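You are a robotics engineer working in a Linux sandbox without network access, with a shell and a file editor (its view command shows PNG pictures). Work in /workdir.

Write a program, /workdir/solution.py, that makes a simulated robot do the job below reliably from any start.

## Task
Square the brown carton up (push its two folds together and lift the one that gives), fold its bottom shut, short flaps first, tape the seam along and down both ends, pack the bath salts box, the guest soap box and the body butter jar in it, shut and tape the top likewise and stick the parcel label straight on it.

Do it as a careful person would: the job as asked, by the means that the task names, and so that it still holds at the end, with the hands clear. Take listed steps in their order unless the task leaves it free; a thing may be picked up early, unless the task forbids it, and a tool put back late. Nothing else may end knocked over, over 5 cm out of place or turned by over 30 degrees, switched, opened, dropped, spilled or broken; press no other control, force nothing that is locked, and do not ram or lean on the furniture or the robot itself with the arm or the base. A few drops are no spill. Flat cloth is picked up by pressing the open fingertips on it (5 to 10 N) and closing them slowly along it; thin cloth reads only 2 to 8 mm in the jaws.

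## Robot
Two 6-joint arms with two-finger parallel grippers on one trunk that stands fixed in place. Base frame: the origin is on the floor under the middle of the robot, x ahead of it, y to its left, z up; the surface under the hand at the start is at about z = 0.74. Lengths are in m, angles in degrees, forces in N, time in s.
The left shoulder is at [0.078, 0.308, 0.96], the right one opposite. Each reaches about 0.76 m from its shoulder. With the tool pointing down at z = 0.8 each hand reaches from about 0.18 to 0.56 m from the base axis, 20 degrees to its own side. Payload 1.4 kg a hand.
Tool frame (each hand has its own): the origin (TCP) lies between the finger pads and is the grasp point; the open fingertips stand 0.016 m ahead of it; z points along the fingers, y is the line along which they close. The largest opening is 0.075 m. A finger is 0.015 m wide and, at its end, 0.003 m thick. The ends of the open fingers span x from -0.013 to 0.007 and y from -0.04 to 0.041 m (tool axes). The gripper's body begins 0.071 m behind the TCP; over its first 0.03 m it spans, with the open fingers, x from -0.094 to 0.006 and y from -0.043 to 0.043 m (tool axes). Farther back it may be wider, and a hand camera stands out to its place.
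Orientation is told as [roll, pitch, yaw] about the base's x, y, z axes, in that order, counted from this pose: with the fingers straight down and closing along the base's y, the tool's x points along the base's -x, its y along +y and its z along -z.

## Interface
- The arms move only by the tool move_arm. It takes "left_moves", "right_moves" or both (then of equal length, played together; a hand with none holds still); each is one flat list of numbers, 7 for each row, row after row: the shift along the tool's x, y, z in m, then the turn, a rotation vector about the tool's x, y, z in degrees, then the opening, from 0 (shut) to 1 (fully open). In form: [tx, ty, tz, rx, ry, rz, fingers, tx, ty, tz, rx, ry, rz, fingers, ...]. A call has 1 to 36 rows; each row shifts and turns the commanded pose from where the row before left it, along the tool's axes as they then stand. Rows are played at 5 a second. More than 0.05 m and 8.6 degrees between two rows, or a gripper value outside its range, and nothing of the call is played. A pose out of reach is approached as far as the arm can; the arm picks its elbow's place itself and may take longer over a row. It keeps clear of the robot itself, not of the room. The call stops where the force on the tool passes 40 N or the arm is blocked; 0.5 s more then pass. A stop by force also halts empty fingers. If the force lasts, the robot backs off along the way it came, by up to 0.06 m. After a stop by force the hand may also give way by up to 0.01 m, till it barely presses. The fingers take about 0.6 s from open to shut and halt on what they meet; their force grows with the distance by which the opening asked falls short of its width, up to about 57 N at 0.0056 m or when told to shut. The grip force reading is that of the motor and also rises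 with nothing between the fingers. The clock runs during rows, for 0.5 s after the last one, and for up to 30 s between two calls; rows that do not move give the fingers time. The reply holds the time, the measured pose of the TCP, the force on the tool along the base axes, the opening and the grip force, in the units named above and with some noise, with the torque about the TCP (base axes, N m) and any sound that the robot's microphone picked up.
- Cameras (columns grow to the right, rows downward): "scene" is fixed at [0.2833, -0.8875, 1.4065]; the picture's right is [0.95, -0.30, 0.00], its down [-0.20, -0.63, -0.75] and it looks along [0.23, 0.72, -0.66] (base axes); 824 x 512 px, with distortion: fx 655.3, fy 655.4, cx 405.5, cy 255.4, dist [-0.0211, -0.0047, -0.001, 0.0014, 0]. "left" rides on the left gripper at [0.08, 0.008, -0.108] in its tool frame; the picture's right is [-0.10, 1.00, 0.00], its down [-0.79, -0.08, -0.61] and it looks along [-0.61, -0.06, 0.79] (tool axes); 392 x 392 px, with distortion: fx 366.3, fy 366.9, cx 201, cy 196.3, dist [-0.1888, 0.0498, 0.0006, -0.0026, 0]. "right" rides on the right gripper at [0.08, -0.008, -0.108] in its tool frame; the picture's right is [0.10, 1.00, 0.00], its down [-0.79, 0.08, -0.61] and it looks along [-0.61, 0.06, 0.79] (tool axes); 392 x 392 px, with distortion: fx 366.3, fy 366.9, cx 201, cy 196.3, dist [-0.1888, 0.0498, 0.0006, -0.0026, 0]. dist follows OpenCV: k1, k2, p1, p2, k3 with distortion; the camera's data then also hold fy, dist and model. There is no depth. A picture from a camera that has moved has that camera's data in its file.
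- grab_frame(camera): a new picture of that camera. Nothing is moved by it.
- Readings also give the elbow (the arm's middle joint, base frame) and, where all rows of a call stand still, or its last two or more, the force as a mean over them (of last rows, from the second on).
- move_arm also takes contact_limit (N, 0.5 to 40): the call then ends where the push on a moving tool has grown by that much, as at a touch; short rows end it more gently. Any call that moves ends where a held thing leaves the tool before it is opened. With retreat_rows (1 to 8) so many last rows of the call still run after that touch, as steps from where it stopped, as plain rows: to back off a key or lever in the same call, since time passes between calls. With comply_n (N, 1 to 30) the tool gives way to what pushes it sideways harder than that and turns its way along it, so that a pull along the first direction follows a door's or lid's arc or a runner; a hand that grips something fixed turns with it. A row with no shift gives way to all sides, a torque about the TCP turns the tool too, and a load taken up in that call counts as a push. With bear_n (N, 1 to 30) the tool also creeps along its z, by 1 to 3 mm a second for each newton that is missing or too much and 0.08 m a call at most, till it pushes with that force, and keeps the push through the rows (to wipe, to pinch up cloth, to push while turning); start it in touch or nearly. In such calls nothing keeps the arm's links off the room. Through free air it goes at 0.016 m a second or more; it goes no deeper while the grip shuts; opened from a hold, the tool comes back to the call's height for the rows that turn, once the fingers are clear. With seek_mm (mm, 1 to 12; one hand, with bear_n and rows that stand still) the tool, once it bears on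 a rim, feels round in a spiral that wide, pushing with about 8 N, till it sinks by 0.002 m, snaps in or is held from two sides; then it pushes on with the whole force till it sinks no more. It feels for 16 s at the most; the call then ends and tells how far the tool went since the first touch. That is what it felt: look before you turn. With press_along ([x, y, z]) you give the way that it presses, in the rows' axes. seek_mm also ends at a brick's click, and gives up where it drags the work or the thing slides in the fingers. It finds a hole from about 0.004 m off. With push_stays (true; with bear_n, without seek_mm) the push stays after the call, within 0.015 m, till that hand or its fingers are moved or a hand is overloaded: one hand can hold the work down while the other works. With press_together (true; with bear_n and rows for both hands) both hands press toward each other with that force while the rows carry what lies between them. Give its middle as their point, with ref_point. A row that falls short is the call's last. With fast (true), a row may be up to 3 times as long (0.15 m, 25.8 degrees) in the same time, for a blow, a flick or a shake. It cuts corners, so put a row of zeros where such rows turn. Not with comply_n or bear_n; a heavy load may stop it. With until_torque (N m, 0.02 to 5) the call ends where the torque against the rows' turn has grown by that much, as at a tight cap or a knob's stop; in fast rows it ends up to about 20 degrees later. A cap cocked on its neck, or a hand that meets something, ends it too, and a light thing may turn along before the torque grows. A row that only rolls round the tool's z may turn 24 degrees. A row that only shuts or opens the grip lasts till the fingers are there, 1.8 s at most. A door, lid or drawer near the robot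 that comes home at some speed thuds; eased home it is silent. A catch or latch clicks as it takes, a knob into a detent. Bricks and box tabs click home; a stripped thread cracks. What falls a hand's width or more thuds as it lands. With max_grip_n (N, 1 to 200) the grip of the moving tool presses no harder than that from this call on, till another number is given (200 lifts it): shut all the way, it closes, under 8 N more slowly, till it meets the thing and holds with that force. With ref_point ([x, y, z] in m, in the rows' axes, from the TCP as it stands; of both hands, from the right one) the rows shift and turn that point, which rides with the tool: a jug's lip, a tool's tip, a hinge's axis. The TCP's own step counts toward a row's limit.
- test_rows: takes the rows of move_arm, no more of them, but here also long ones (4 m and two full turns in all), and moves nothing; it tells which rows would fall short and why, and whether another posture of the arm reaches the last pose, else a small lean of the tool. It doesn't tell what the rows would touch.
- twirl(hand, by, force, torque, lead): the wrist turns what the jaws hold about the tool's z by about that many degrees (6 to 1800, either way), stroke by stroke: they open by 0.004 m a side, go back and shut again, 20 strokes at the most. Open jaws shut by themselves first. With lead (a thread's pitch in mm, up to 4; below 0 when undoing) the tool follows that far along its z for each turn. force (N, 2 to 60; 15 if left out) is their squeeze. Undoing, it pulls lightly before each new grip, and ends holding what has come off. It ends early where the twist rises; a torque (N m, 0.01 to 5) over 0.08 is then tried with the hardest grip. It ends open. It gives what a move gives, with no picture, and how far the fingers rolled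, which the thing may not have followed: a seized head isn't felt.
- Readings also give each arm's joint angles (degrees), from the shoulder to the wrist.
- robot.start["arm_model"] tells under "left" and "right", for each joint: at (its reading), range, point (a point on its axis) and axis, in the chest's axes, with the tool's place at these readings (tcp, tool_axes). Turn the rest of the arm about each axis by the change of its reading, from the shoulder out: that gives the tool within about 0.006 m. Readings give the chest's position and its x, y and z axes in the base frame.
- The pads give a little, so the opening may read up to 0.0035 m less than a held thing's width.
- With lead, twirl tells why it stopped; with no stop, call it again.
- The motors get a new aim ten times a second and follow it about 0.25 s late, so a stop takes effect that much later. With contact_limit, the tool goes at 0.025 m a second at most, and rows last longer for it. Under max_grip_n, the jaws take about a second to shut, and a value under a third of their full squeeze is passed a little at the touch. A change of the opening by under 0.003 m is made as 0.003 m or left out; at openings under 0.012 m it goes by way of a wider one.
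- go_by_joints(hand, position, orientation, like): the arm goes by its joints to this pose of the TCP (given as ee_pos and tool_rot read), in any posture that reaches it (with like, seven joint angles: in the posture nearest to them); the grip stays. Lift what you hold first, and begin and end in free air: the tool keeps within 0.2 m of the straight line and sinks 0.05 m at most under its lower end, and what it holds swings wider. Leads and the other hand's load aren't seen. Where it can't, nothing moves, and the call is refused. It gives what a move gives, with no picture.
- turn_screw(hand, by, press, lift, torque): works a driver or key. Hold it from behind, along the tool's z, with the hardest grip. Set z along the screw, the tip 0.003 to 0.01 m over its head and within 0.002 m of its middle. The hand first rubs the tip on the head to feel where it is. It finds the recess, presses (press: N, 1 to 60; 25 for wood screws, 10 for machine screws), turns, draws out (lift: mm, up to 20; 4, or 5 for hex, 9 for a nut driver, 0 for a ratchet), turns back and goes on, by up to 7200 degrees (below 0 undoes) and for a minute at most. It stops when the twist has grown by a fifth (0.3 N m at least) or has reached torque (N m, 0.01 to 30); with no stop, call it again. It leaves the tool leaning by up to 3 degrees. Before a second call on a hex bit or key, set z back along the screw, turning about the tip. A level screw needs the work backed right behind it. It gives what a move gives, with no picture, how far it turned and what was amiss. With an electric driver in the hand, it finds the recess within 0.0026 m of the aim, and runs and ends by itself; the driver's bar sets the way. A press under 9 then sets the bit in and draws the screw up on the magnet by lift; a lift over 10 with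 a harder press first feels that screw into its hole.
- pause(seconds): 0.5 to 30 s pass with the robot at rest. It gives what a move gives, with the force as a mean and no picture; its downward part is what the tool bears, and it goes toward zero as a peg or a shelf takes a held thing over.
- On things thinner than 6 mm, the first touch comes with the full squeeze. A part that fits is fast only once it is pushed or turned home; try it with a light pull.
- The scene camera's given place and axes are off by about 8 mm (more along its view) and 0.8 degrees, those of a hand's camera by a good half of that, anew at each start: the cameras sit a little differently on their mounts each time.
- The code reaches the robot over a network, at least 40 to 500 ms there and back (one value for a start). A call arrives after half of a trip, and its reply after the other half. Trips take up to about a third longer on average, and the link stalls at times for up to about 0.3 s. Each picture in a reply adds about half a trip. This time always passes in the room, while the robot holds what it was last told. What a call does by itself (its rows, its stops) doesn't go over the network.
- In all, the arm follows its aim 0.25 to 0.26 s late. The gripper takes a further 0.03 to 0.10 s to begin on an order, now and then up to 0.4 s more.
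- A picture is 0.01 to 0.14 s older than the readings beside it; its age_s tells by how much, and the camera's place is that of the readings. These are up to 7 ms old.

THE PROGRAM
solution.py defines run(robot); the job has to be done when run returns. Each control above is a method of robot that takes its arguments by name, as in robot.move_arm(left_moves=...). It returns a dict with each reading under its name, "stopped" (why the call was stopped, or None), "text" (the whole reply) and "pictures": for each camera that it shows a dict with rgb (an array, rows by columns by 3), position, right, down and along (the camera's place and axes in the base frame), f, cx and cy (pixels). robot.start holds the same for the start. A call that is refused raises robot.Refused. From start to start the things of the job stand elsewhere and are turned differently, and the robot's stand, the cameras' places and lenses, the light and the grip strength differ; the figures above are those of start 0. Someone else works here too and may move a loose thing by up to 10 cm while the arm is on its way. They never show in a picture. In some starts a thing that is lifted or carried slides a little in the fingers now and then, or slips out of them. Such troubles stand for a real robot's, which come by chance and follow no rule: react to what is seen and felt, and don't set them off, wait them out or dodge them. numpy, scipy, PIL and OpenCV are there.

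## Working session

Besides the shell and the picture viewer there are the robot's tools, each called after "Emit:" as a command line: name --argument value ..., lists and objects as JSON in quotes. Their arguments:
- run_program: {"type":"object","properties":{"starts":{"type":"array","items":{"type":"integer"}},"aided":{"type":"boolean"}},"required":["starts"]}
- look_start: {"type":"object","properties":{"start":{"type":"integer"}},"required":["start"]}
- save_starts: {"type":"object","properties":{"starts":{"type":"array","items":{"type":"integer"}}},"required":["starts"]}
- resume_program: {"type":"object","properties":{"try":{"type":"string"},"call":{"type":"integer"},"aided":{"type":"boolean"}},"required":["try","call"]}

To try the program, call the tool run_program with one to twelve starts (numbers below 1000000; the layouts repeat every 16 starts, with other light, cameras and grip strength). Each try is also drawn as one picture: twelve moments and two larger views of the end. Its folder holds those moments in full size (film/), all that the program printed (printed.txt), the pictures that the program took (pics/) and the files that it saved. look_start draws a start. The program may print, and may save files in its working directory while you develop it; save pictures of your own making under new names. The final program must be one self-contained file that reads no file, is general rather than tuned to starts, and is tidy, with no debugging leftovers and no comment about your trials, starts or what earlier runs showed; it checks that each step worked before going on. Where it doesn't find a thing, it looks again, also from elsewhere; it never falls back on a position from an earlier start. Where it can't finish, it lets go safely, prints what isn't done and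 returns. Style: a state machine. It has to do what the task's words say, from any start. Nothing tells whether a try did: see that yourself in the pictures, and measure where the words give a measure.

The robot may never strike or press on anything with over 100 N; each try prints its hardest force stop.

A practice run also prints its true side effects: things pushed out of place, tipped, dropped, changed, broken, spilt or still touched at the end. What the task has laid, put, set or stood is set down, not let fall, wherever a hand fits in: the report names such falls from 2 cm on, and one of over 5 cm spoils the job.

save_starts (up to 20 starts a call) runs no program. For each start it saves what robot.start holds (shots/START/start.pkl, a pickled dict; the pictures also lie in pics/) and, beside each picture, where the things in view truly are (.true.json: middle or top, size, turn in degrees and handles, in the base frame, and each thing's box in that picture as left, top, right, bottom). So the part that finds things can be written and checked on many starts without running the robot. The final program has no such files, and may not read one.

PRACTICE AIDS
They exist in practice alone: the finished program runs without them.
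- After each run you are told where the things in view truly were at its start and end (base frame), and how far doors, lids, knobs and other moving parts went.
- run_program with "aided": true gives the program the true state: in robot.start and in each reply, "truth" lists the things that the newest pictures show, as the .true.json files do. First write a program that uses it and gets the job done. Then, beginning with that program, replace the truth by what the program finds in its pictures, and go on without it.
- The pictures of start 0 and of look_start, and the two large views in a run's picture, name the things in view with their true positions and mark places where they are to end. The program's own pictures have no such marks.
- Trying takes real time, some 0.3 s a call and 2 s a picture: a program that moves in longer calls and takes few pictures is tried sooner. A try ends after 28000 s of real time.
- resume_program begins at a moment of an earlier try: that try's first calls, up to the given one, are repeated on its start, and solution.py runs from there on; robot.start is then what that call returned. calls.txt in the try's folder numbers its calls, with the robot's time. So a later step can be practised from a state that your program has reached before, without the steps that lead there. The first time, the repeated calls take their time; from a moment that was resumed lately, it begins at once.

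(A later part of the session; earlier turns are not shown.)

```bash
cd /workdir; cat p/j_tape.py p/k_pack.py
```

```text
# ---------------------------------------------------------------- taping

GUN_BALLS = np.array([(0.11, 0.015, 0, 0.05), (*HUB, 0.06), (0.18, -0.015, 0, 0.03), (*ROLLER, 0.028), (-0.05, 0, 0, 0.022)])
GUN_WEIGHT, ROLLER_PRESS = 6.0, 8.0
TIPPED = [rot([angle, 0, 0]) @ STANCES['gun'][stance] for angle, stance in ((0, 0), (-15, 2), (50, 2), (-50, 3))]
SPIN = -15


def gun_grip(backward, slant=22, stance=0):
    """The tool's pose in the gun's axes. Only with the camera toward the roller (backward) can the wrist hold the gun upright."""
    axes = STANCES['gun'][stance]
    return [0.04 if not stance else 0.025 if backward else 0.008, 0, 0] - 0.003 * axes[2], axes.T @ aim([sind(slant), 0, -cosd(slant)], x=[1 if backward else -1, 0, 0])


def handle_width(grip):
    return np.abs(grip[1][:, 1]) @ [0, 0.022, 0.036]


def on_gun(place, turn, grip, tilt=0, height=0.0, gap=None):
    """The hand's pose with this grip on the gun as it rests at the place, turned like this; with a gap the fingers are open."""
    axes = rot(place[2] * UP) @ rot([tilt, 0, 0]) @ turn
    return (on_table(place, resting_height('gun', turn) + 0.0003 * abs(tilt) + height) + axes @ grip[0], axes @ grip[1],
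            (handle_width(grip) + gap) / 0.075 if gap else 0.0)


def gun_ease(bench, place, turn, grip, tilts=(0, -10, 10, -20, 20)):
    """The margin with which the hand comes to this grip, and how far it tilts about a level handle for that."""
    body = BODIES['gun'].moved(resting_height('gun', turn) * UP, turn).moved(on_table(place), rot(place[2] * UP))
    boxes = bench.boxes('gun') + body.solids

    def ease(tilt):
        p, R, opening = on_gun(place, turn, grip, tilt, 0, 0.03)
        margins = bench.hands.right.margin(p + np.outer((0, 0.08), UP), R, hand_balls(opening) + [0, 0, 0, -0.004], boxes)
        return min(0.015, *margins) - 0.0005 * abs(tilt)

    return max((ease(tilt), tilt) for tilt in (tilts if turn[2, 2] > 0.99 else [0]))


def pick_gun(bench, grip, tilt=0):
    hands, right = bench.hands, bench.hands.right
    at = functools.partial(on_gun, bench.places['gun'], STANCES['gun'][bench.stances['gun']], grip, tilt)
    hands.travel(right, [at(0.09, 0.03), at(0.05, 0.03)], bench.boxes())
    hands.settle(right)
    bench.confirm('gun', right)
    hands.move(right=at(0, 0.03), step=0.015)
    hands.move(right=at(), max_grip_n=200)
    log('gunwidth', right.width)
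    if not -0.005 < right.width - handle_width(grip) < 0.005 + 0.0005 * abs(tilt):
        bench.fallen.add('gun')
        raise Trouble("the gun's handle is not between the fingers")
    right.load = np.column_stack([(GUN_BALLS[:, :3] - grip[0]) @ grip[1], GUN_BALLS[:, 3]])
    right.weight, right.holds, bench.grip = GUN_WEIGHT, ('gun', bench.places.pop('gun')), grip
    hands.move(right=at(0.06), step=0.015)


def put_gun(bench, place, turn=TIPPED[0]):
    hands, right = bench.hands, bench.hands.right
    at = functools.partial(on_gun, place, turn, bench.grip, gun_ease(bench, place, turn, bench.grip)[1])
    hands.travel(right, [at(0.06)], bench.boxes())
    hands.settle(right)
    hands.move(right=[at(0.02), at(0.002)], step=0.008)
    right.load, right.weight, right.holds = right.load[:0], 0.0, None
    bench.places['gun'], bench.stances['gun'], bench.grip = place, 0, None
    if turn[2, 2] < 0.99:
        bench.fallen.add('gun')
    p, R, opening = at(0, 0.03)
    hands.move(right=[(p, R, 0.0)] * 2 + [(p, R, opening)] * 3 + [(p - 0.05 * R[:, 2] + lift * UP, R, opening) for lift in (0, 0.045)])


def gun_rests(bench, yaws):
    """Places for the gun next to its own, well within reach."""
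    x, y = gun_hub(bench.homes['gun'])
    return [gun_place(max(min(x - 0.02, 0.47), bench.homes['tray'][0] - 0.04), max(y, -0.68), yaw) for yaw in yaws]


def gun_rest(bench):
    """The one where it can be taken with the camera toward the roller."""
    def lacks(place, height):
        p, R, _ = on_gun(place - [0, 0, 4], TIPPED[0], gun_grip(True), 0, height)
        return bench.hands.right.lacks(p, R, hand_balls(0.7, False), []).sum()

    return min(gun_rests(bench, range(0, 61, 3)),
               key=lambda place: 0.1 * abs(place[2] - bench.homes['gun'][2]) + lacks(place, 0) + lacks(place, 0.09))


def move_gun(bench, goal):
    """Lay the gun at the goal or as near as the hand reaches, and give that place. One that lies wrong is only tipped over."""
    place, stance = bench.places['gun'], bench.stances['gun']
    turn, tipped, options = STANCES['gun'][stance], TIPPED[stance], []
    if stance:
        goals = [(2e-5 * abs(rest[2] - 20), rest) for rest in gun_rests(bench, range(-150, 136, 15))]
    else:
        goals = zip(np.linspace(0, 0.05, 6), np.linspace(goal, gun_rest(bench), 6))
    grips = [(1e-4 * abs(slant - 22), gun_grip(side, slant, stance)) for side in (False, True) for slant in range(-38, 53, 10)]
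    picks = [(cost, grip, *gun_ease(bench, place, turn, grip)) for cost, grip in grips]
    for (goal_cost, goal), (grip_cost, grip, ease, tilt) in itertools.product(goals, picks):
        if ease > -0.02 and (ease := min(ease, gun_ease(bench, goal, tipped, grip)[0])) > -0.02:
            options.append((ease - goal_cost - grip_cost, goal, grip, tilt))
    if not options:
        raise Trouble('the gun is out of reach')
    ease, goal, grip, tilt = max(options, key=lambda option: option[0])
    log('move_gun', stance, round(ease * 1000), tilt, I(rotvec(DOWN @ turn @ grip[1])), I(goal * [1000, 1000, 1]))
    pick_gun(bench, grip, tilt)
    put_gun(bench, goal, tipped)
    return goal


def gun_is_ready(bench):
    """Whether the gun lies right for the grip that taping needs."""
    place = bench.places['gun']
    least = -0.01 if norm((place - gun_rest(bench)) * [1, 1, 0.003]) < 0.025 else 0.008
    return not bench.stances['gun'] and gun_ease(bench, place, TIPPED[0], gun_grip(True), [0])[0] > least


def at_seam(bench, along, height, lean, force=np.zeros(3), aside=0.0):
    """The hand's pose with the gun's roller at this place in the seam's plane, pushing with this force."""
    carton, (p, R) = bench.carton, bench.grip
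    axes = aim(-carton.v, x=-sind(lean) * carton.u - cosd(lean) * UP)
    pose = carton.rim + along * carton.u + aside * carton.v + height * UP + axes @ (p - ROLLER), axes @ R, 0.0
    return bench.hands.right.pressing(pose, force, (ROLLER - p) @ R)


def bring_gun(bench):
    bench.hands.travel(bench.hands.right, [at_seam(bench, 0.19, 0.0, 40)], bench.boxes())
    bench.hands.settle(bench.hands.right)


def roller_aside(bench, views):
    """How far to the side of its reckoned place the pictures show the roller. A gun that has slid in the fingers has to be taken anew."""
    right, (p, R) = bench.hands.right, bench.grip

    def axes(sag):
        return right.R @ R.T @ rot([0, sag, 0])

    def make(x):
        return BODIES['gun'].moved(right.p - axes(x[2]) @ p + [*x[:2], 0], axes(x[2]))

    (*shift, sag), *quality = locate(make, views, np.zeros(2), 0.008, [[sag] for sag in range(-9, 37, 3)], (0.004, 0.004, 10), 0.004,
                                     bench.carton.panels())
    aside = ((axes(sag) - axes(0)) @ (ROLLER - p) + [*shift, 0]) @ bench.carton.v
    log('INHAND', round(sag, 1), round(aside * 1000), np.round(quality, 2))
    if abs(sag) > 9 and quality[0] > 0.45:
        bench.grip = p, rot([0, -sag, 0]) @ R
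        raise Trouble('the gun has slid in the fingers')
    return 0.8 * aside * (quality[0] > 0.6)


def lay_strip(bench, aside):
    """Roll the tape up the right end, over the edge and along the seam past its middle; there the blade cuts it.

    The soft wrist makes the roller jump as it passes the edge, so it is eased over and then brought back to the edge.
    """
    hands, right, carton = bench.hands, bench.hands.right, bench.carton
    wall, top, low = LONG / 2 + CARD + ROLLER_RADIUS, CARD / 2 + ROLLER_RADIUS, -0.05 if carton.lower else -0.06
    offset = np.array([0, -aside])

    def roll(along, height, lean, push=0.0, press=0.0, veer=0.0):
        """Gives where the roller has got to."""
        hands.move(right=at_seam(bench, along + offset[0], height, lean, -push * carton.u - press * UP, offset[1] + veer), step=0.007, turn=4)
        roller = (right.tip((ROLLER - bench.grip[0]) @ bench.grip[1]) - carton.rim) @ carton.axes
        offset[1] -= 0.5 * (roller[1] + aside) * (max(push, press) > 5)
        log('   roller', I(roller * 1000), true_roller(bench), round(press, 1))
        return roller

    hands.move(right=[at_seam(bench, wall + gap, low, 45, aside=-aside) for gap in (0.04, 0.015)], step=0.02)
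    hands.settle(right)
    offset[0] = np.clip(roll(wall, low, 45, 6.5)[0] - wall, -0.012, 0.012)
    for height in (-0.035, -0.015):
        roll(wall, height, 44, 6)
    for height in np.arange(-0.004, 0.025, 0.004):
        passed = wall + offset[0] - roll(wall, height, 42, 4.5)[0]
        if passed > 0.014:
            break
    if passed < 0.005:
        raise Trouble('the roller does not pass the edge')
    roll(0.108, top, 38, 0, 2)
    press = 7
    for along, lean in ((0.108, 32), (0.1, 28), (0.08, 25), (0.04, 22), (0, 20), (-0.04, 20)):
        if roll(along, top, lean, along < 0.1, press, -0.004 * (along >= 0.1))[2] < top - 0.012:
            raise Trouble('the roller has slipped off the edge')
        press = np.clip(press + 0.7 * (ROLLER_PRESS - GUN_WEIGHT - right.force[2]), 7, 14)
    hands.move(right=[at_seam(bench, along, top + height, lean) for along, height, lean in
                      ((-0.045, 0.012, 35), (-0.05, 0.035, 55), (-0.04, 0.1, 45))], step=0.012, turn=5)
    bench.carton = Carton(*carton.place[:2], carton.yaw, 90, [90] * 4, carton.lower)


def let_go(bench):
    left = bench.hands.left
    bench.hands.move(left.backed(0.03 * UP - 0.01 * bench.carton.u, 0.09 * UP - 0.05 * bench.carton.u))


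def spin(bench, place):
    """Two fingertips on opposite walls, at opposite ends, turn the shut carton clockwise: half a turn takes two goes."""
    hands, carton, boxes = bench.hands, bench.carton, bench.boxes('carton')
    left, right, bulk = hands.left, hands.right, carton.bulk()
    crosswise = abs(wrap(carton.yaw, 180)) > 55
    length, width = (LONG / 2, SHORT / 2) if crosswise else (SHORT / 2, LONG / 2)
    start = 90 + wrap(carton.yaw + 90 * crosswise, 180)
    turn = SPIN * crosswise - start

    def tip(arm, share, gap, lift=0.0):
        middle, yaw = carton.rim + share * (on_table(place) - carton.place), start + share * turn
        point = middle + arm.side * ((length - 0.028) * heading(yaw) + (width + CARD + gap) * heading(yaw + 90))
        body = Box(bulk.centre + middle - carton.rim, rot(share * turn * UP) @ bulk.axes, bulk.half)
        if arm is right:
            wish, offset, other = aim(-UP, x=heading(yaw + 90)), FLAT_SIDE, None
        else:
            wish, offset = aim(heading(yaw / 3 - 68) - 0.8 * UP, x=-UP), TIP
            other = right.balls(tip(right, share, gap, lift * share))
        return arm.fit([point + (lift - 0.025) * UP], wish, offset, boxes=boxes + [body], other=other, gap=0.008)[0]

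    for arm in (right, left):
        hands.travel(arm, [tip(arm, 0, 0.025, 0.06)], bench.boxes())
    bench.confirm_carton(left, right)
    hands.move(tip(left, 0, 0.018), tip(right, 0, 0.018))
    hands.settle(left, right)
    hands.move(*([tip(arm, share, 0) for share in np.linspace(0, 1, 10)] for arm in (left, right)), step=0.012)
    hands.move(*([tip(arm, 1, 0.018), tip(arm, 1, 0.03, 0.07)] for arm in (left, right)), step=0.02)
    bench.carton = Carton(*place, wrap(carton.yaw + turn + 60, 180) - 60, 90, carton.flaps, carton.lower)


# ---------------------------------------------------------------- packing

SLOTS = {'salts': (0.0, 0.036), 'soap': (-0.044, -0.034), 'jar': (0.044, -0.034)}
SLANTS = np.arange(-35, 36, 5)
ITEM_GRIPS = np.array([aim([sind(slant), 0, -cosd(slant)], x=[1, 0, 0]) for slant in SLANTS])


def grip_height(size):
    return size[2] / 2 + 0.008


def item_balls(size):
    """Balls that fill an item, in its own axes from the grip point; the first is its middle."""
    (length, width, height), radius = size, min(size) / 2
    return np.array([(x * (length / 2 - radius), y * (width / 2 - radius), radius - height / 2 - 0.008, radius)
                     for x, y in ((0, 0), (1, 1), (1, -1), (-1, 1), (-1, -1))])


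def over_item(size, places, lift=0.0):
    """For each of the item's places: the hand's place, and its axes for each grip."""
    points = np.array([on_table(place, TRAY_FLOOR - TABLE + grip_height(size) + lift) for place in places])
    return points[:, None], np.array([rot(place[2] * UP) for place in places])[:, None] @ ITEM_GRIPS


def opening_for(size):
    return min(1.0, (size[1] + 0.025) / 0.075)


def reach_margins(bench, arm, name, places):
    size = bench.size(name)
    hand, boxes = hand_balls(opening_for(size)) + [0, 0, 0, -0.004], bench.boxes(name)
    return np.minimum(*(arm.margin(*over_item(size, places, lift), hand, boxes) for lift in (0, 0.06))).clip(max=0.016)


def ways_to_take(bench, arm, name):
    """For each grip: the margin that the arm has at best, and the yaw for it. The fingers turn a box that is a little askew."""
    turns = np.arange(0, 360, 6)
    askew = np.abs(wrap(turns, 180)) * (name != 'jar' or bench.stances[name] == 2)
    places = bench.places[name] + turns[askew < 15, None] * UP
    margins = reach_margins(bench, arm, name, places) - 0.0003 * askew[askew < 15, None]
    rolls = inverse(arm.side, on_table(places[0]), np.array([rot(yaw * UP) @ ITEM_GRIPS[0] for yaw in places[:, 2]]))[:, 5]
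    return margins.max(0), places[(margins - 1e-6 * np.abs(rolls)[:, None]).argmax(0), 2]


def surroundings(carton):
    """All that lies outside the open carton's walls and flaps."""
    return [Box(middle + 0.048 * axes[:, 1] + FLAP / 2 * UP, axes, [0.2, 0.05, (depth + FLAP) / 2])
            for middle, axes, _, depth in map(carton.wall, range(4))]


def packing_poses(bench, name):
    """For each grip: the room that the hand has at best in the carton, and that pose."""
    carton, (along, across) = bench.carton, SLOTS[name]
    leans, sides = np.repeat(np.arange(-6, 19, 3), 2), np.tile([0, 180], 9)
    axes = np.array([rot(lean * carton.u) @ rot((carton.yaw + side) * UP) for lean, side in zip(leans, sides)])[:, None] @ ITEM_GRIPS
    points = carton.place + along * carton.u + across * carton.v + np.outer(2 * CARD + grip_height(bench.size(name)) + 0.0004 * abs(leans), UP)
    rooms = bench.hands.right.margin(points[:, None], axes, hand_balls(0.3, tips=False), surroundings(carton)).clip(max=0.014)
    rooms -= 0.0004 * abs(leans - 150 * across)[:, None]
    return rooms.max(0), [(points[best], axes[best, i]) for i, best in enumerate(rooms.argmax(0))]


def take_item(bench, arm, name, yaw, grip):
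    hands, size = bench.hands, bench.size(name)
    points, axes = over_item(size, [(*bench.places[name][:2], yaw)])
    pose = (points[0, 0], axes[0, grip], opening_for(size))
    hands.travel(arm, [raised(pose, 0.06), raised(pose, 0.04)], bench.boxes())
    hands.settle(arm)
    bench.confirm(name, arm)
    hands.go(arm, pose, step=0.012)
    hands.go(arm, (None, None, 0.0), max_grip_n=20)
    log('width', arm.width)
    if abs(arm.width - size[1] + 0.002) > 0.006:
        bench.fallen.add(name)
        raise Trouble('the ' + name + ' is not between the fingers')
    balls = item_balls(size)
    arm.load, arm.weight = np.column_stack([balls[:, :3] @ ITEM_GRIPS[grip], balls[:, 3]]), 1.5
    arm.holds = (name, bench.places.pop(name), arm.goal)
    hands.go(arm, raised(arm.goal, 0.06), step=0.015)


def set_down(bench, arm, name, way):
    """Lower the item along the way, let go, and come back."""
    hands, opening = bench.hands, (bench.size(name)[1] + 0.01) / 0.075
    hands.travel(arm, way[:1], bench.boxes())
    hands.go(arm, way[1:-1], step=0.02)
    hands.settle(arm)
    hands.go(arm, raised(way[-1], -0.004), step=0.008)
    arm.load, arm.weight, arm.holds = arm.load[:0], 0.0, None
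    hands.go(arm, [(*way[-1][:2], opening)] * 3 + [(p, R, opening) for p, R, _ in way[-2::-1]], step=0.02, max_grip_n=200)


def hand_over(bench, name, grips, least):
    """The left hand sets the item on or beside the tray, if the right one can take it there by one of the grips, with this margin."""
    left, right, tray, size = bench.hands.left, bench.hands.right, bench.places['tray'], bench.size(name)
    spots = np.array([(tray[0] + x, tray[1] + y, yaw) for x in np.arange(-0.07, 0.03, 0.015) for y in np.arange(-0.22, 0.08, 0.015)
                      for yaw in range(0, 360, 15)])
    corners = np.array([on_table(spot, 0.02) + item_balls(size)[:, :3] @ rot(spot[2] * UP).T for spot in spots])
    beside, radius = Box(on_table(tray), tray[2], [0.1, 0.105, 1]).distance(corners), min(size) / 2 + 0.008
    flat = (beside.max(1) < -radius) | (beside.min(1) > radius + 0.01) & (corners[..., 0].min(1) > tray[0] - 0.11 + radius)
    spots = spots[flat & (np.min([box.distance(corners).min(1) for box in bench.boxes(name, 'tray')], 0) > radius + 0.012)]
    if not len(spots):
        return False
    takes, yaws = ways_to_take(bench, left, name)
    retakes = np.max([reach_margins(bench, right, name, spots + turn * UP)[:, grips] for turn in (0, 180)], (0, 2))[:, None]
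    scores = np.minimum(np.minimum(takes, reach_margins(bench, left, name, spots)), retakes) + 0.1 * retakes
    scores -= 8e-5 * abs(SLANTS) + 1e-5 * abs(wrap(spots[:, 2:] - yaws)) + 0.003 * spots[:, 1:2]
    spot, grip = np.unravel_index(scores.argmax(), scores.shape)
    log('relay', name, I(spots[spot] * [1000, 1000, 1]), SLANTS[grip], round(scores.max() * 1000))
    if scores.max() < least:
        return False
    take_item(bench, left, name, yaws[grip], grip)
    points, axes = over_item(size, [spots[spot]])
    set_down(bench, left, name, [(points[0, 0] + height * UP, axes[0, grip], 0.0) for height in (0.06, 0.015, 0)])
    bench.places[name] = spots[spot]
    return True


def pack(bench, name):
    """Set the item in the carton, or first within the right hand's reach; False if neither can be done."""
    right, carton = bench.hands.right, bench.carton
    (rooms, poses), (takes, yaws) = packing_poses(bench, name), ways_to_take(bench, right, name)
    grips = rooms > rooms.max() - 0.004
    scores = np.where(grips, takes + 0.5 * (rooms - rooms.max()), -1)
    log('rooms', name, I(rooms * 1000), I(rotvec(poses[scores.argmax()][1] @ ITEM_GRIPS[scores.argmax()].T)), 'direct', round(scores.max() * 1000))
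    if scores.max() < 0.005 and hand_over(bench, name, grips, max(0, scores.max() + 0.004)):
        return True
    if scores.max() < 0:
        return False
    grip = scores.argmax()
    take_item(bench, right, name, yaws[grip], grip)
    p, R = poses[grip]
    inward = -carton.v * ((p - carton.place) @ carton.v)
    steps = ((0.21, 0.8), (0.17, 0.7), (0.13, 0.6), (0.09, 0.4), (0.055, 0))
    way = right.fit([p + height * UP + share * inward for height, share in steps], R, np.zeros(3), 0.5, surroundings(carton), gap=0.008)
    set_down(bench, right, name, [(p, R, 0.0) for p, R, _ in way] + [(p + 0.015 * UP, R, 0.0), (p, R, 0.0)])
    bench.places[name] = np.array([*p[:2], carton.yaw])
    return True
```

```bash
cd /workdir; cat p/g_survey.py p/l_label.py
```

```text
# ---------------------------------------------------------------- the table and what stands on it

UNSEEN = [Box([0.55, 0, 0.76], 0, [0.35, 0.9, 0.08]), Box([0.85, -0.3, 0.85], 0, [0.24, 0.6, 0.17])]


class NotFound(Trouble):
    """No picture shows the thing."""


def on_table(place, height=0.0):
    return np.array([place[0], place[1], TABLE + height])


def plain(share, colours):
    """Whether a fit is good enough to be trusted."""
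    return share + 0.5 * min(colours, 0.6) > 0.85


class Bench:
    """Where things stand: (x, y, yaw) by name, and the carton."""

    def __init__(self, hands, eyes):
        self.hands, self.eyes = hands, eyes
        self.places, self.homes, self.carton, self.grip, self.views = {}, {}, None, None, []
        self.stances, self.fallen, self.alarm = collections.Counter(), set(), np.zeros(2)

    def boxes(self, *without):
        """What the arms have to keep clear of."""
        boxes = [Box(self.eyes.scene[0], 0, [0.06] * 3)]
        if not self.homes:
            return boxes + UNSEEN
        for name, place in self.places.items():
            if name not in without:
                boxes += (resting(name, self.stances[name]) if self.stances[name] else SHAPES[name]).placed(*place).solids
        boxes.append(Box(on_table(self.homes['leaflet']) + [0.3, -0.5, 0], 0, [0.27, 0.3, 0.13]))
        return boxes + ([] if 'carton' in without else [self.carton.bulk()])

    def work_place(self, room):
        """Where the carton's middle is `room` from the tray, as near to the arms as the table and the leaflet allow."""
        tray, leaflet = self.homes['tray'], self.homes['leaflet']
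        y = SHAPES['tray'].placed(*tray).edges[..., 1].min() - room
        foot = leaflet[0] - (y - leaflet[1]) * math.tan(math.radians(leaflet[2]))
        return np.array([min(max(0.45, tray[0] - 0.025), foot - 0.18), y])

    def seek(self, name, arm, centre, reach, views, step=0.012):
        """Find a thing in one of the pictures, or else in new ones from elsewhere."""
        for fresh in range(4):
            for view in views:
                place, *quality = find(name, [view], centre, reach, step)
                if plain(*quality):
                    return place
            target = on_table(centre) + fresh * 0.04 * heading(120 * fresh)
            views = self.eyes.views_round(arm, [target] * (1 + bool(fresh)), self.boxes(), distances=(0.42, 0.55), lowest=55)
        raise NotFound('the ' + name + ' was not found')

    def survey(self):
        """Find all things, and calibrate the arms and the cameras on them."""
        eyes, left, right, places = self.eyes, self.hands.left, self.hands.right, {}
        for arm in (left, right):
            self.hands.park(arm, self.boxes())
        views = eyes.glance()
        places['flat'] = self.seek('flat', right, np.array([0.45, -0.15]), 0.3, views[:1])
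        across = heading(places['flat'][2])
        middle = on_table(places['flat']) + 0.085 * across
        places['tray'] = self.seek('tray', left, middle - 0.35 * across, 0.2, views[:1])
        targets = [on_table(places['tray'], 0.03) + [0.05, 0, 0], middle]
        views += eyes.views_round(right, [targets[0]] * 4 + [targets[1]] * 6, self.boxes())
        gun = self.seek('gun', right, middle + 0.31 * across - [0.05, 0, 0], 0.22, [])
        hub = on_table(gun, 0.03) + 0.09 * heading(gun[2])
        views += eyes.views_round(right, [hub] * 3, self.boxes(), distances=(0.3, 0.42), lowest=55)
        places['gun'] = max((find('gun', [view], hub, 0.18, 0.012) for view in views[-3:]), key=lambda fit: sum(fit[1:]))[0]
        views += eyes.views_round(left, [targets[0]] * 6 + [targets[1]] * 4, self.boxes())
        for arm in (left, right):
            eyes.fit_mount(arm, [view for view in views if view.arm is arm])
        eyes.calibrate(views, places, rough=True)
        aside = {'tray': places.pop('tray')}
        for name, centre, reach in (*((item, aside['tray'], 0.14) for item in ITEMS),
                                    ('label', aside['tray'] + [0.17, 0, 0], 0.18)):
            places[name], *quality = find(name, showing(views, centre)[:6], centre, reach)
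            if not plain(*quality):
                places[name] = self.seek(name, left, centre, reach + 0.08, [], 0.008)
        if eyes.calibrate(views, places) < 0.6:
            raise Trouble('the pictures do not agree with each other')
        aside['tray'] = find('tray', showing(views, aside['tray'])[:6], aside['tray'], 0.02)[0]
        behind = middle + [0.27, 0, 0]
        aside['leaflet'] = find('leaflet', views[:1] + showing(views[1:], behind, 0.3)[:5], behind, 0.2, 0.012)[0]
        self.carton = Carton(*places.pop('flat'), skew=FLAT_SKEW, lying=True)
        self.places = {**places, **aside}
        self.homes = dict(self.places)

    def size(self, name):
        return np.abs(STANCES[name][self.stances[name]]) @ SIZES[name]

    def see(self, name):
        """Look where a thing is now. If it has fallen or is not about where it was, look farther round and for any stance."""
        old, left, right, screens = self.places.get(name, self.homes[name]), self.hands.left, self.hands.right, self.carton.panels()
        to_middle, misses = 0.08 * (name == 'gun'), 0
        for attempt in range(8):
            target = on_table(old, 0.03) + to_middle * heading(old[2]) + 0.11 * heading(90 * misses) * (misses > 2)
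            inside = self.carton.surrounds(target)
            views = self.eyes.look(target, self.boxes(), (right,) if inside or name == 'gun' else (left, right),
                                   spread=(0.06, 0.06, 0.02), distances=(0.33, 0.5), lowest=76 if inside else 55)
            if name in STANCES and (name in self.fallen or self.stances[name] or misses > 1):
                place, stance, *quality = find_fallen(name, views, target, 0.16 + to_middle / 2, screens)
            else:
                stance, (place, *quality) = 0, find(name, views, old, 0.11 + 0.03 * misses, screens=screens)
            log('SEE', name, stance, I((place - old) * [1000, 1000, 1]), np.round(quality, 2), true_miss(self, name, place))
            misses = 0 if plain(*quality) and quality[1] > (0.45 if name == 'gun' else 0.25) else misses + 1
            if not misses:
                old, self.places[name], self.stances[name] = place, place, stance
                if norm(on_table(place, 0.03) + to_middle * heading(place[2]) - target) < 0.05 + 0.02 * attempt:
                    self.fallen.discard(name)
                    return place
        raise NotFound('the ' + name + ' was not found')

    def is_news(self, place):
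        """A thing that seems again to have been moved to the same place has deceived the eye."""
        last, self.alarm = self.alarm, place[:2]
        return norm(place[:2] - last) > 0.008

    def confirm(self, name, arm):
        """With the hand about to touch a thing: has it been moved meanwhile?"""
        old = self.places[name]
        if self.stances[name]:
            return
        place, share, colours = find(name, self.eyes.glance(arm), old, 0.11, screens=self.carton.panels())
        log('CONFIRM', name, I((place - old) * [1000, 1000, 1]), np.round([share, colours], 2), true_miss(self, name, place))
        turned = name != 'jar' and abs(wrap(place[2] - old[2], 180)) > 12
        if share > 0.8 and colours > 0.5 and (turned or norm((place - old)[:2]) > 0.012) and self.is_news(place):
            self.places[name] = place
            raise Trouble('the ' + name + ' has been moved')

    def see_carton(self):
        """Look at the carton. If it is not about as expected, try the other ways in which it can stand or lie."""
        for _ in range(3):
            likely = self.carton
            self.views = views = self.eyes.look(likely.middle + 0.05 * UP, self.boxes(), (self.hands.right, self.hands.left),
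                                                distances=(0.38, 0.56))
            carton, support, share = find_carton(views, likely, 0.11, range(-24, 25, 6))
            if share < 0.6 or support < 120:
                log('DOUBT', cstr(carton), round(support), round(share, 2))
                fits = [find_carton(views, Carton(*likely.place[:2], -90, 90, flaps, lower, lying), 0.2, turns, skews)
                        for flaps, lower in likely.ways()
                        for lying, turns, skews in ((True, range(-45, 46, 9), (FLAT_SKEW, 15, 30, 45, 65, 88)),
                                                    (False, range(-60, 120, 9), [90] if lower else (60, 75, 90)))]
                carton, support, share = max([(carton, support, share), *fits], key=lambda fit: fit[1])
            log('CARTON', cstr(carton), round(support), round(share, 2), true_miss(self, 'carton', carton))
            self.carton = carton
            if share >= 0.55 and support >= 120:
                return carton
            self.carton = likely
        raise NotFound('the carton was not found')

    def see_right_end(self):
        end = self.carton.rim + LONG / 2 * self.carton.u - 0.02 * UP
        return self.eyes.views_round(self.hands.right, [end] * 2, self.boxes(), distances=(0.25, 0.42), lowest=20, facing=self.carton.u)

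    def confirm_carton(self, *arms):
        """Settle the hands next to the carton: has it been moved meanwhile?"""
        self.hands.settle(*arms)
        views, old = self.eyes.glance(*arms), self.carton
        carton, support, share = find_carton(views, old, 0.11, range(-18, 19, 6))
        before = sum(view.support(old.shape()) for view in views)
        log('CONFIRM', cstr(carton), round(support), round(before), round(share, 2), true_miss(self, 'carton', carton))
        if share > 0.6 and support > before + 100 and norm(carton.place - old.place) > 0.02 and self.is_news(carton.place):
            self.carton = carton
            raise Trouble('the carton has been moved')


# ---------------------------------------------------------------- the label

BITE, LABEL_ASIDE = 0.016, -0.036
LAYING = ((-0.04, 0.11, 20), (-0.04, 0.065, 20), (-0.042, 0.055, 20), (-0.048, 0.04, 22), (-0.053, 0.025, 25), (-0.056, 0.012, 28))


def pinching_label(edge, ahead, pitch, side, opening=0.0):
    """The left hand's pose with its fingers above and below the label's edge, the camera to this side."""
    R = aim(cosd(pitch) * ahead - sind(pitch) * UP, x=side * cross(UP, ahead))
    return edge + BITE * ahead - R @ TIP, R, opening


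def hanging_label(edge, yaw, pitch, droop):
    slopes = pitch + droop * (1 - np.linspace(1, 0, 7) ** 3)
    line = edge + np.cumsum([0 * UP] + [cosd(a) * heading(yaw) - sind(a) * UP for a in slopes], 0) * LABEL[0] / 7
    aside = LABEL[1] / 2 * heading(yaw + 90)
    return Shape(chain([*(line + aside), *(line - aside)[::-1]]), [], [('white', line[2:-1] + side * aside) for side in (-0.87, 0.87)])


def label_spot(carton, along=0.0, height=0.0):
    return carton.rim + along * carton.u + LABEL_ASIDE * carton.v + (CARD / 2 + height) * UP


def take_label(bench):
    """Pinch the label's free end and peel it off, with a grip that serves for laying it too."""
    hands, left, carton, place = bench.hands, bench.hands.left, bench.carton, bench.places['label']
    ahead, boxes = heading(place[2]), bench.boxes('label', 'carton')
    edge = on_table(place, LABEL_HEIGHT - TABLE) - LABEL[0] / 2 * ahead

    def at(pitch, side, back, up=0.0, opening=0.0):
        return pinching_label(edge - back * ahead + up * UP, ahead, pitch, side, opening)

    def ease(way):
        poses = [at(*way, 0.04), at(*way, 0), at(*way, 0.05, 0.1)]
        poses += [pinching_label(label_spot(carton, *step[:2]), carton.u, step[2], way[1]) for step in LAYING]
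        return min(0.02, *(left.margin(p, R, hand_balls(0.7, False), boxes) for p, R, _ in poses)) - 0.0002 * abs(way[0] - 6)

    way = max(((pitch, side) for pitch in range(0, 36, 5) for side in (1, -1)), key=ease)
    log('pitch', way, ease(way))
    hands.travel(left, [at(*way, 0.04, 0.07, 1.0)], bench.boxes())
    hands.settle(left)
    bench.confirm('label', left)
    hands.move([at(*way, 0.04, 0.03, 0.7), at(*way, 0.03, -0.004, 0.7)], step=0.015)
    hands.settle(left)
    hands.move([at(*way, 0.008, -0.004, 0.7), at(*way, 0, 0, 0.7)], step=0.01)
    hands.settle(left)
    hands.move(at(*way, 0), max_grip_n=200)
    hands.move([at(*way, *step) for step in ((0, 0.01), (0.005, 0.025), (0.015, 0.045), (0.03, 0.07), (0.05, 0.1))], step=0.008)
    left.load, left.holds = np.array([(0, 0, 0.06, 0.04), (0, 0.03, 0.08, 0.03), (0, -0.03, 0.08, 0.03)]), ('label', way[1])


def dab(bench, alongs, opening=0.0, other=None):
    """The right fingertips press on the label at these places."""
    hands, right, carton = bench.hands, bench.hands.right, bench.carton

    def finger(along, height, force=0.0):
        pose, = right.fit([label_spot(carton, along, height)], aim(-0.35 * carton.u - UP, carton.v), TIP, opening,
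                          bench.boxes('carton'), other=other)
        return right.pressing(pose, -force * UP)

    hands.travel(right, [finger(alongs[0] + 0.02, 0.07)], bench.boxes())
    hands.settle(right)
    for along in alongs:
        hands.move(right=[finger(along, 0.015), finger(along, 0), finger(along, 0, 5), finger(along, 0, 5)], step=0.01)
        if other is None:
            hands.move(right=finger(along, 0.015), step=0.01)


def lay_label(bench):
    """Line the hanging label up with the seam, and lower it till its free end sticks; that end is held as the fingers let go."""
    hands, left, right, carton, side = bench.hands, bench.hands.left, bench.hands.right, bench.carton, bench.hands.left.holds[1]
    shift, yaw = np.zeros(3), carton.yaw

    def hold(along, height, pitch, opening=0.0):
        return pinching_label(label_spot(carton, along, height) + shift, heading(yaw), pitch, side, opening)

    hands.travel(left, [hold(*LAYING[0])], bench.boxes())
    hands.settle(left)
    edge, pitch = label_spot(carton, *LAYING[0][:2]), LAYING[0][2]
    for _ in range(3):
        views = bench.eyes.look(edge + 0.06 * carton.u, bench.boxes(), (right,), spread=(0.04, 0.05, 0.02), distances=(0.25, 0.4))
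        found, *quality = locate(lambda x: hanging_label([*x[:2], edge[2]], x[2], pitch, x[3]), views, edge, 0.025,
                                 [(yaw + turn, droop) for turn in range(-18, 19, 3) for droop in (10, 20, 30)], (0.01, 0.01, 8, 10), 0.004)
        log('HANG', I((found[:2] - edge[:2]) * 1000), I([found[2] - yaw, found[3]]), np.round(quality, 2), true_label(bench))
        if plain(*quality):
            break
    else:
        left.load, left.holds = left.load[:0], None
        raise Trouble('the label is not in the fingers')
    shift[:2], yaw = edge[:2] - found[:2], 2 * yaw - found[2]
    hands.move([hold(*step) for step in LAYING[:2]], step=0.008)
    hands.settle(left)
    log('OVER', true_label(bench))
    left.load, left.holds = left.load[:0], None
    hands.move([hold(*step) for step in LAYING[2:]], step=0.008)
    dab(bench, [0.043], other=left.balls())
    hands.move([hold(*LAYING[-1], 0.15)] * 2, step=0.008)
    hands.move(left.backed(*(-back * carton.u + up * UP for back, up in ((0.01, 0), (0.024, 0.002), (0.04, 0.015), (0.08, 0.06)))), step=0.008)
    hands.move(right=right.backed(0.02 * UP, 0.07 * UP), step=0.015)


def label_askew(bench):
    """By how much the label lies askew on the carton that was just looked at."""
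    carton, edge = bench.carton, label_spot(bench.carton, -LABEL[0] / 2)
    found, *quality = locate(lambda x: hanging_label([*x[:2], edge[2]], x[2], 0, 0), bench.views, edge, 0.05,
                             [[carton.yaw + turn] for turn in range(-30, 31, 3)], (0.01, 0.01, 8), 0.004)
    log('ASKEW', I((found[:2] - edge[:2]) * 1000), round(found[2] - carton.yaw, 1), np.round(quality, 2))
    if not plain(*quality):
        raise NotFound('the label does not show on the carton')
    return found[2] - carton.yaw


def press_label(bench):
    dab(bench, np.linspace(0.048, -0.048, 9))
    dab(bench, np.linspace(-0.048, 0.048, 5), 0.7)
    bench.hands.move(right=bench.hands.right.backed(0.07 * UP))
```

```bash
cd /workdir; W=220 ./st.sh 124_start44 150 185; cat st.sh pc.py
```

```text
== far_flap 151
lean 20
#152 R(362,-389,1013)e(-2,-7,4)f(0,-5,17)w44 legs(454,-269,-90,88)(1,61,-1,59) 
#153 L(442,-170,1030)e(4,-1,3)f(-6,7,-3)w0 legs(455,-269,-90,88)(1,61,-1,59) 
#155 L(439,-169,1028)e(1,-1,1)f(-8,7,-5)w0 legs(455,-269,-90,88)(1,61,-1,59) 
CONFIRM legs(456,-269,-90,88)(0,60,-2,58) 290 232 0.77 miss(1,-1,0,1)(-1,-1,0,-1)
#159 L(435,-203,926)e(-2,0,3)f(0,2,3)w0 legs(455,-268,-90,88)(2,61,-1,93) 
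#161 L(438,-206,923)e(0,-2,0)f(3,-2,5)w0 legs(455,-268,-90,88)(2,61,-1,96) 
#162 R(535,-341,1031)e(-5,-1,1)f(-8,0,-4)w75 legs(480,-239,-80,88)(1,61,-1,98) 
#164 R(539,-340,1029)e(-1,-1,-1)f(-7,0,-4)w75 legs(480,-239,-80,88)(1,61,-1,98) 
#165 R(551,-339,937)e(-3,0,1)f(1,1,12)w75 legs(484,-239,-80,88)(-1,92,-3,98) 
#166 R(559,-340,946)e(0,0,0)f(1,0,7)w75 legs(493,-242,-76,88)(-2,100,-1,98) 
#167 R(563,-340,946)e(7,0,7)f(-8,1,6)w64 legs(493,-244,-75,88)(-1,91,-1,98) 
#168 R(562,-339,943)e(15,0,12)f(4,0,6)w52 legs(493,-244,-74,88)(-1,91,-1,98) 
#169 R(558,-340,940)e(17,-1,15)f(4,1,7)w41 legs(492,-245,-74,87)(-1,88,-1,98) 
#170 R(554,-341,942)e(13,-1,14)f(3,1,6)w41 legs(491,-245,-74,88)(-1,89,-1,98) 
#171 R(552,-340,947)e(12,-1,16)f(4,0,9)w37 legs(490,-245,-74,88)(-4,77,-1,98) 
#172 R(552,-340,946)e(12,0,14)f(0,-1,9)w23 legs(489,-246,-74,87)(-4,71,-1,98) 
#173 R(552,-341,946)e(12,-1,15)f(0,0,8)w11 legs(489,-246,-74,87)(-4,68,-1,98) 
#174 R(551,-340,945)e(11,-1,13)f(1,-1,7)w0 legs(488,-246,-74,88)(-4,66,-1,98) t89 z877 
#175 R(551,-340,944)e(11,-1,13)f(1,-1,9)w0 legs(488,-246,-74,88)(-4,66,-1,98) t89 z877 
#176 R(556,-340,943)e(12,0,15)f(-5,0,8)w0 legs(489,-246,-74,87)(-3,66,-1,98) the right wrist leant on something, up to 12 N
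#177 L(440,-122,1031)e(2,2,-10)f(7,-6,3)w0 legs(489,-245,-74,88)(-2,66,-1,59) the right wrist leant on something, up to 12 N
#178 L(521,-129,969)e(1,2,-3)f(0,0,4)w38 legs(490,-247,-74,86)(-2,66,-2,59) the right wrist leant on something, up to 12 N
#180 L(520,-131,972)e(0,0,-1)f(-6,5,2)w38 legs(490,-247,-74,86)(-2,66,-2,59) the right wrist leant on something, up to 11 N
#181 L(533,-180,975)e(3,-1,10)f(-7,6,1)w38 legs(492,-248,-75,87)(-3,66,-3,65) the right wrist leant on something, up to 12 N
#182 L(531,-181,971)e(2,-1,7)f(-1,1,2)w0 legs(492,-248,-75,87)(-3,66,-3,59) the right wrist leant on something, up to 12 N
PRINT far_flap: the long flap is not between the fingers
== recover 183
#184 L(532,-181,972)e(1,-1,0)f(-6,6,1)w0 legs(492,-248,-75,87)(-3,66,-2,59) the right wrist leant on something, up to 12 N
#185 L(528,-144,1059)e(4,-2,-2)f(0,-2,-4)w0 legs(492,-248,-75,87)(-3,66,-2,59) the right wrist leant on something, up to 13 N
#!/bin/bash
# st.sh RUN fromcall tocall : log lines between the calls
awk -v a=$2 -v b=$3 '/^#/{n=substr($1,2)+0} /^==/{n=$3} n>=a&&n<=b' runs/$1/log.txt | grep -v roller | sed -E 's/ t-?90 z[0-9]+//; s/ t=[0-9]+//; s/stopped in row/STOP/' | cut -c1-${W:-140}
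#!/usr/bin/env python3
"""pc.py cols size RUN n[:cam][@x,y,z,half] ... : pictures at or before the calls n (Spy numbers)"""
import sys; sys.path.insert(0,'/workdir/exp')
from data import *
from PIL import ImageDraw
cols,S=int(sys.argv[1]),int(sys.argv[2]); ims=[]; at=None
for a in sys.argv[3:]:
    if 'start' in a: R=Replay(glob.glob('/workdir/runs/'+a)[0]); continue
    if a[0]=='@': at=eval(a[1:]) if a[1:] else None; continue
    n,_,cam=a.partition(':'); cam={'':'scene','l':'left','r':'right'}[cam]
    k=max(k for k,(f,o) in R.file.items() if k<=int(n) and cam in o['pictures']); f,o=R.file[k]; im=Image.open(f).convert('RGB')
    if at and cam=='scene':
        p=o['pictures'][cam]; v=View(dict(p,rgb=np.array(im)),*picture_pose(p)); c=v.project(np.array(at[:3])); r=at[3]*p['f']/norm(np.array(at[:3])-v.eye)
        im=im.crop((int(c[0]-r),int(c[1]-.8*r),int(c[0]+r),int(c[1]+.8*r)))
    im=im.resize((S,int(.8*S)),Image.BICUBIC); D=ImageDraw.Draw(im); D.rectangle((0,0,30,11),fill='black'); D.text((2,0),str(k),fill='yellow'); ims.append(np.array(im))
sheet(ims,cols)
```

```bash
cd /workdir; ls runs/124_start44 | head -30; cat runs/124_start44/printed.txt | tail -20; sed -n 160,165p runs/124_start44/calls.txt | cut -c1-300; cat exp/data.py
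```

```text
calls.txt
film
film.png
log.txt
mark_0079-square.pkl
mark_0101-judge.pkl
mark_0107-stand.pkl
mark_0126-judge.pkl
mark_0131-short_flaps.pkl
mark_0146-judge.pkl
mark_0151-far_flap.pkl
mark_0183-recover.pkl
mark_0187-judge.pkl
mark_0194-shift.pkl
mark_0208-judge.pkl
mark_0213-shift.pkl
mark_0227-judge.pkl
mark_0233-far_flap.pkl
mark_0274-judge.pkl
mark_0282-near_flap.pkl
mark_0303-judge.pkl
mark_0309-tape.pkl
mark_0328-tape.pkl
mark_0346-tape.pkl
mark_0364-tape.pkl
mark_0427-judge.pkl
mark_0433-spin.pkl
mark_0447-judge.pkl
mark_0453-spin.pkl
mark_0467-judge.pkl
far_flap: the long flap is not between the fingers
shift: stopped in row 4 (left hand): the force on the tool passed its limit at 40 N (the readings
160 326.9 s pause
161 328.1 s move_arm
162 333.0 s move_arm
163 334.3 s pause
164 335.5 s move_arm
165 337.9 s move_arm
"""views at the marks that follow a look"""
import sys,glob,os,json; sys.path.insert(0,'/workdir'); sys.path.insert(0,'/workdir/exp')
from lib1 import *
import lib1
from PIL import Image
def stream(f):
    out=[]
    with open(f,'rb') as h:
        while True:
            try: out.append(pickle.load(h))
            except EOFError: return out
class Replay:
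    def __init__(s,d):
        s.d=d; s.obs=stream(d+'/obs.pkl'); g=[o for o in s.obs if o['call']=='grab_frame']
        fs=sorted(glob.glob(d+'/pics/*.png'),key=lambda f:int(os.path.basename(f).split('_')[0]))[-len(g):]
        s.file={o['n']:(f,o) for f,o in zip(fs,g)}
        s.start=dict(next(o for o in s.obs if 'left_ee_pos' in o),pictures={c:dict(position=[0,0,0],right=[1,0,0],down=[0,1,0],along=[0,0,1]) for c in('scene','left','right')})
    def grab_frame(s,camera):
        f,o=s.file[s.n]; assert f.endswith(camera+'.png'),(f,camera)
        return dict(pictures={camera:dict(o['pictures'][camera],rgb=np.array(Image.open(f).convert('RGB')))})
    def job(s,mark):
        M=pickle.load(open(mark,'rb')); job=Job(s); thaw(job,M['state']); s.truth=M['truth']; return job
    def views(s,job,ns):
        out=[]
        for n in ns:
            r=[o for o in s.obs if o['n']<=n and 'left_ee_pos' in o][-1]
            for a in (job.hands.left,job.hands.right): a.read(r)
            s.n=n; cam=list(s.file[n][1]['pictures'])[0]; out.append(job.eyes.view(getattr(job.hands,cam,None)))
        return out
def looks(pattern):
    for d in sorted(glob.glob('/workdir/runs/'+pattern)):
        if not os.path.exists(d+'/looks.pkl'): continue
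        R=Replay(d); marks=sorted((pickle.load(open(m,'rb'))['n'],m) for m in glob.glob(d+'/mark_*.pkl'))
        for L in stream(d+'/looks.pkl'):
            if L['tag']=='gun': continue
            job=R.job(min(marks,key=lambda m:abs(m[0]-L['n']))[1]); C=Carton(0,0,0); c=L['carton']; C=Carton(*c['place'][:2],c['yaw'],c['skew'],[90]*4 if min(c['flaps'])>84 else c['flaps'],c['lower'],c['lying'])
            ns=[n for n in sorted(R.file) if n<=L['n']][-3:]; job.bench.places=L['places']
            yield os.path.basename(d),L['tag'],job,C,R.views(job,ns)
def draw(view,shape,colour=(255,0,0),centre=None,half=.2,size=400):
    im=np.array(view.picture['rgb']).copy(); im[view.free==0]//=2; k=3; im=cv2.resize(im,None,fx=k,fy=k,interpolation=cv2.INTER_CUBIC)
    for sh,col in (shape if isinstance(shape,list) else [(shape,colour)]):
        for p in view.project(view.seen_edges(sh,.004)[2]): cv2.circle(im,tuple(int(x) for x in (p+.5)*k),1,col,-1)
    if centre is None: return im
    c=view.project(centre)*k; r=half*view.picture['f']*k/norm(centre-view.eye)
    return np.array(Image.fromarray(im).crop(tuple(int(x) for x in (*(c-r),*(c+r)))).resize((size,size),Image.LANCZOS))
def sheet(ims,cols,out='/workdir/v/a.png'):
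    ims=list(ims)
    while len(ims)%cols: ims.append(ims[0]*0)
    Image.fromarray(np.vstack([np.hstack(ims[i:i+cols]) for i in range(0,len(ims),cols)])).save(out)
def judged(pattern,states=None):
    """(run, state, job, views) at each mark that follows a judge"""
    for d in sorted(glob.glob('/workdir/runs/'+pattern)):
        R=Replay(d); ms=sorted(glob.glob(d+'/mark_*-*.pkl'))
        for a,m in zip(ms,ms[1:]):
            name=m.split('-')[-1][:-4]; n=int(m.split('mark_')[-1][:4])
            if a.endswith('judge.pkl') and (not states or name in states):
                job=R.job(m); yield os.path.basename(d),n,name,job,R.views(job,[k for k in sorted(R.file) if k<=n][-3:])
```

```bash
cd /workdir; python3 -W ignore pc.py 3 520 124_start44 @0.47,-0.27,0.9,0.3 161 162 165 @0.47,-0.28,0.85,0.33 694 699 700
```

```text
(no output)
```

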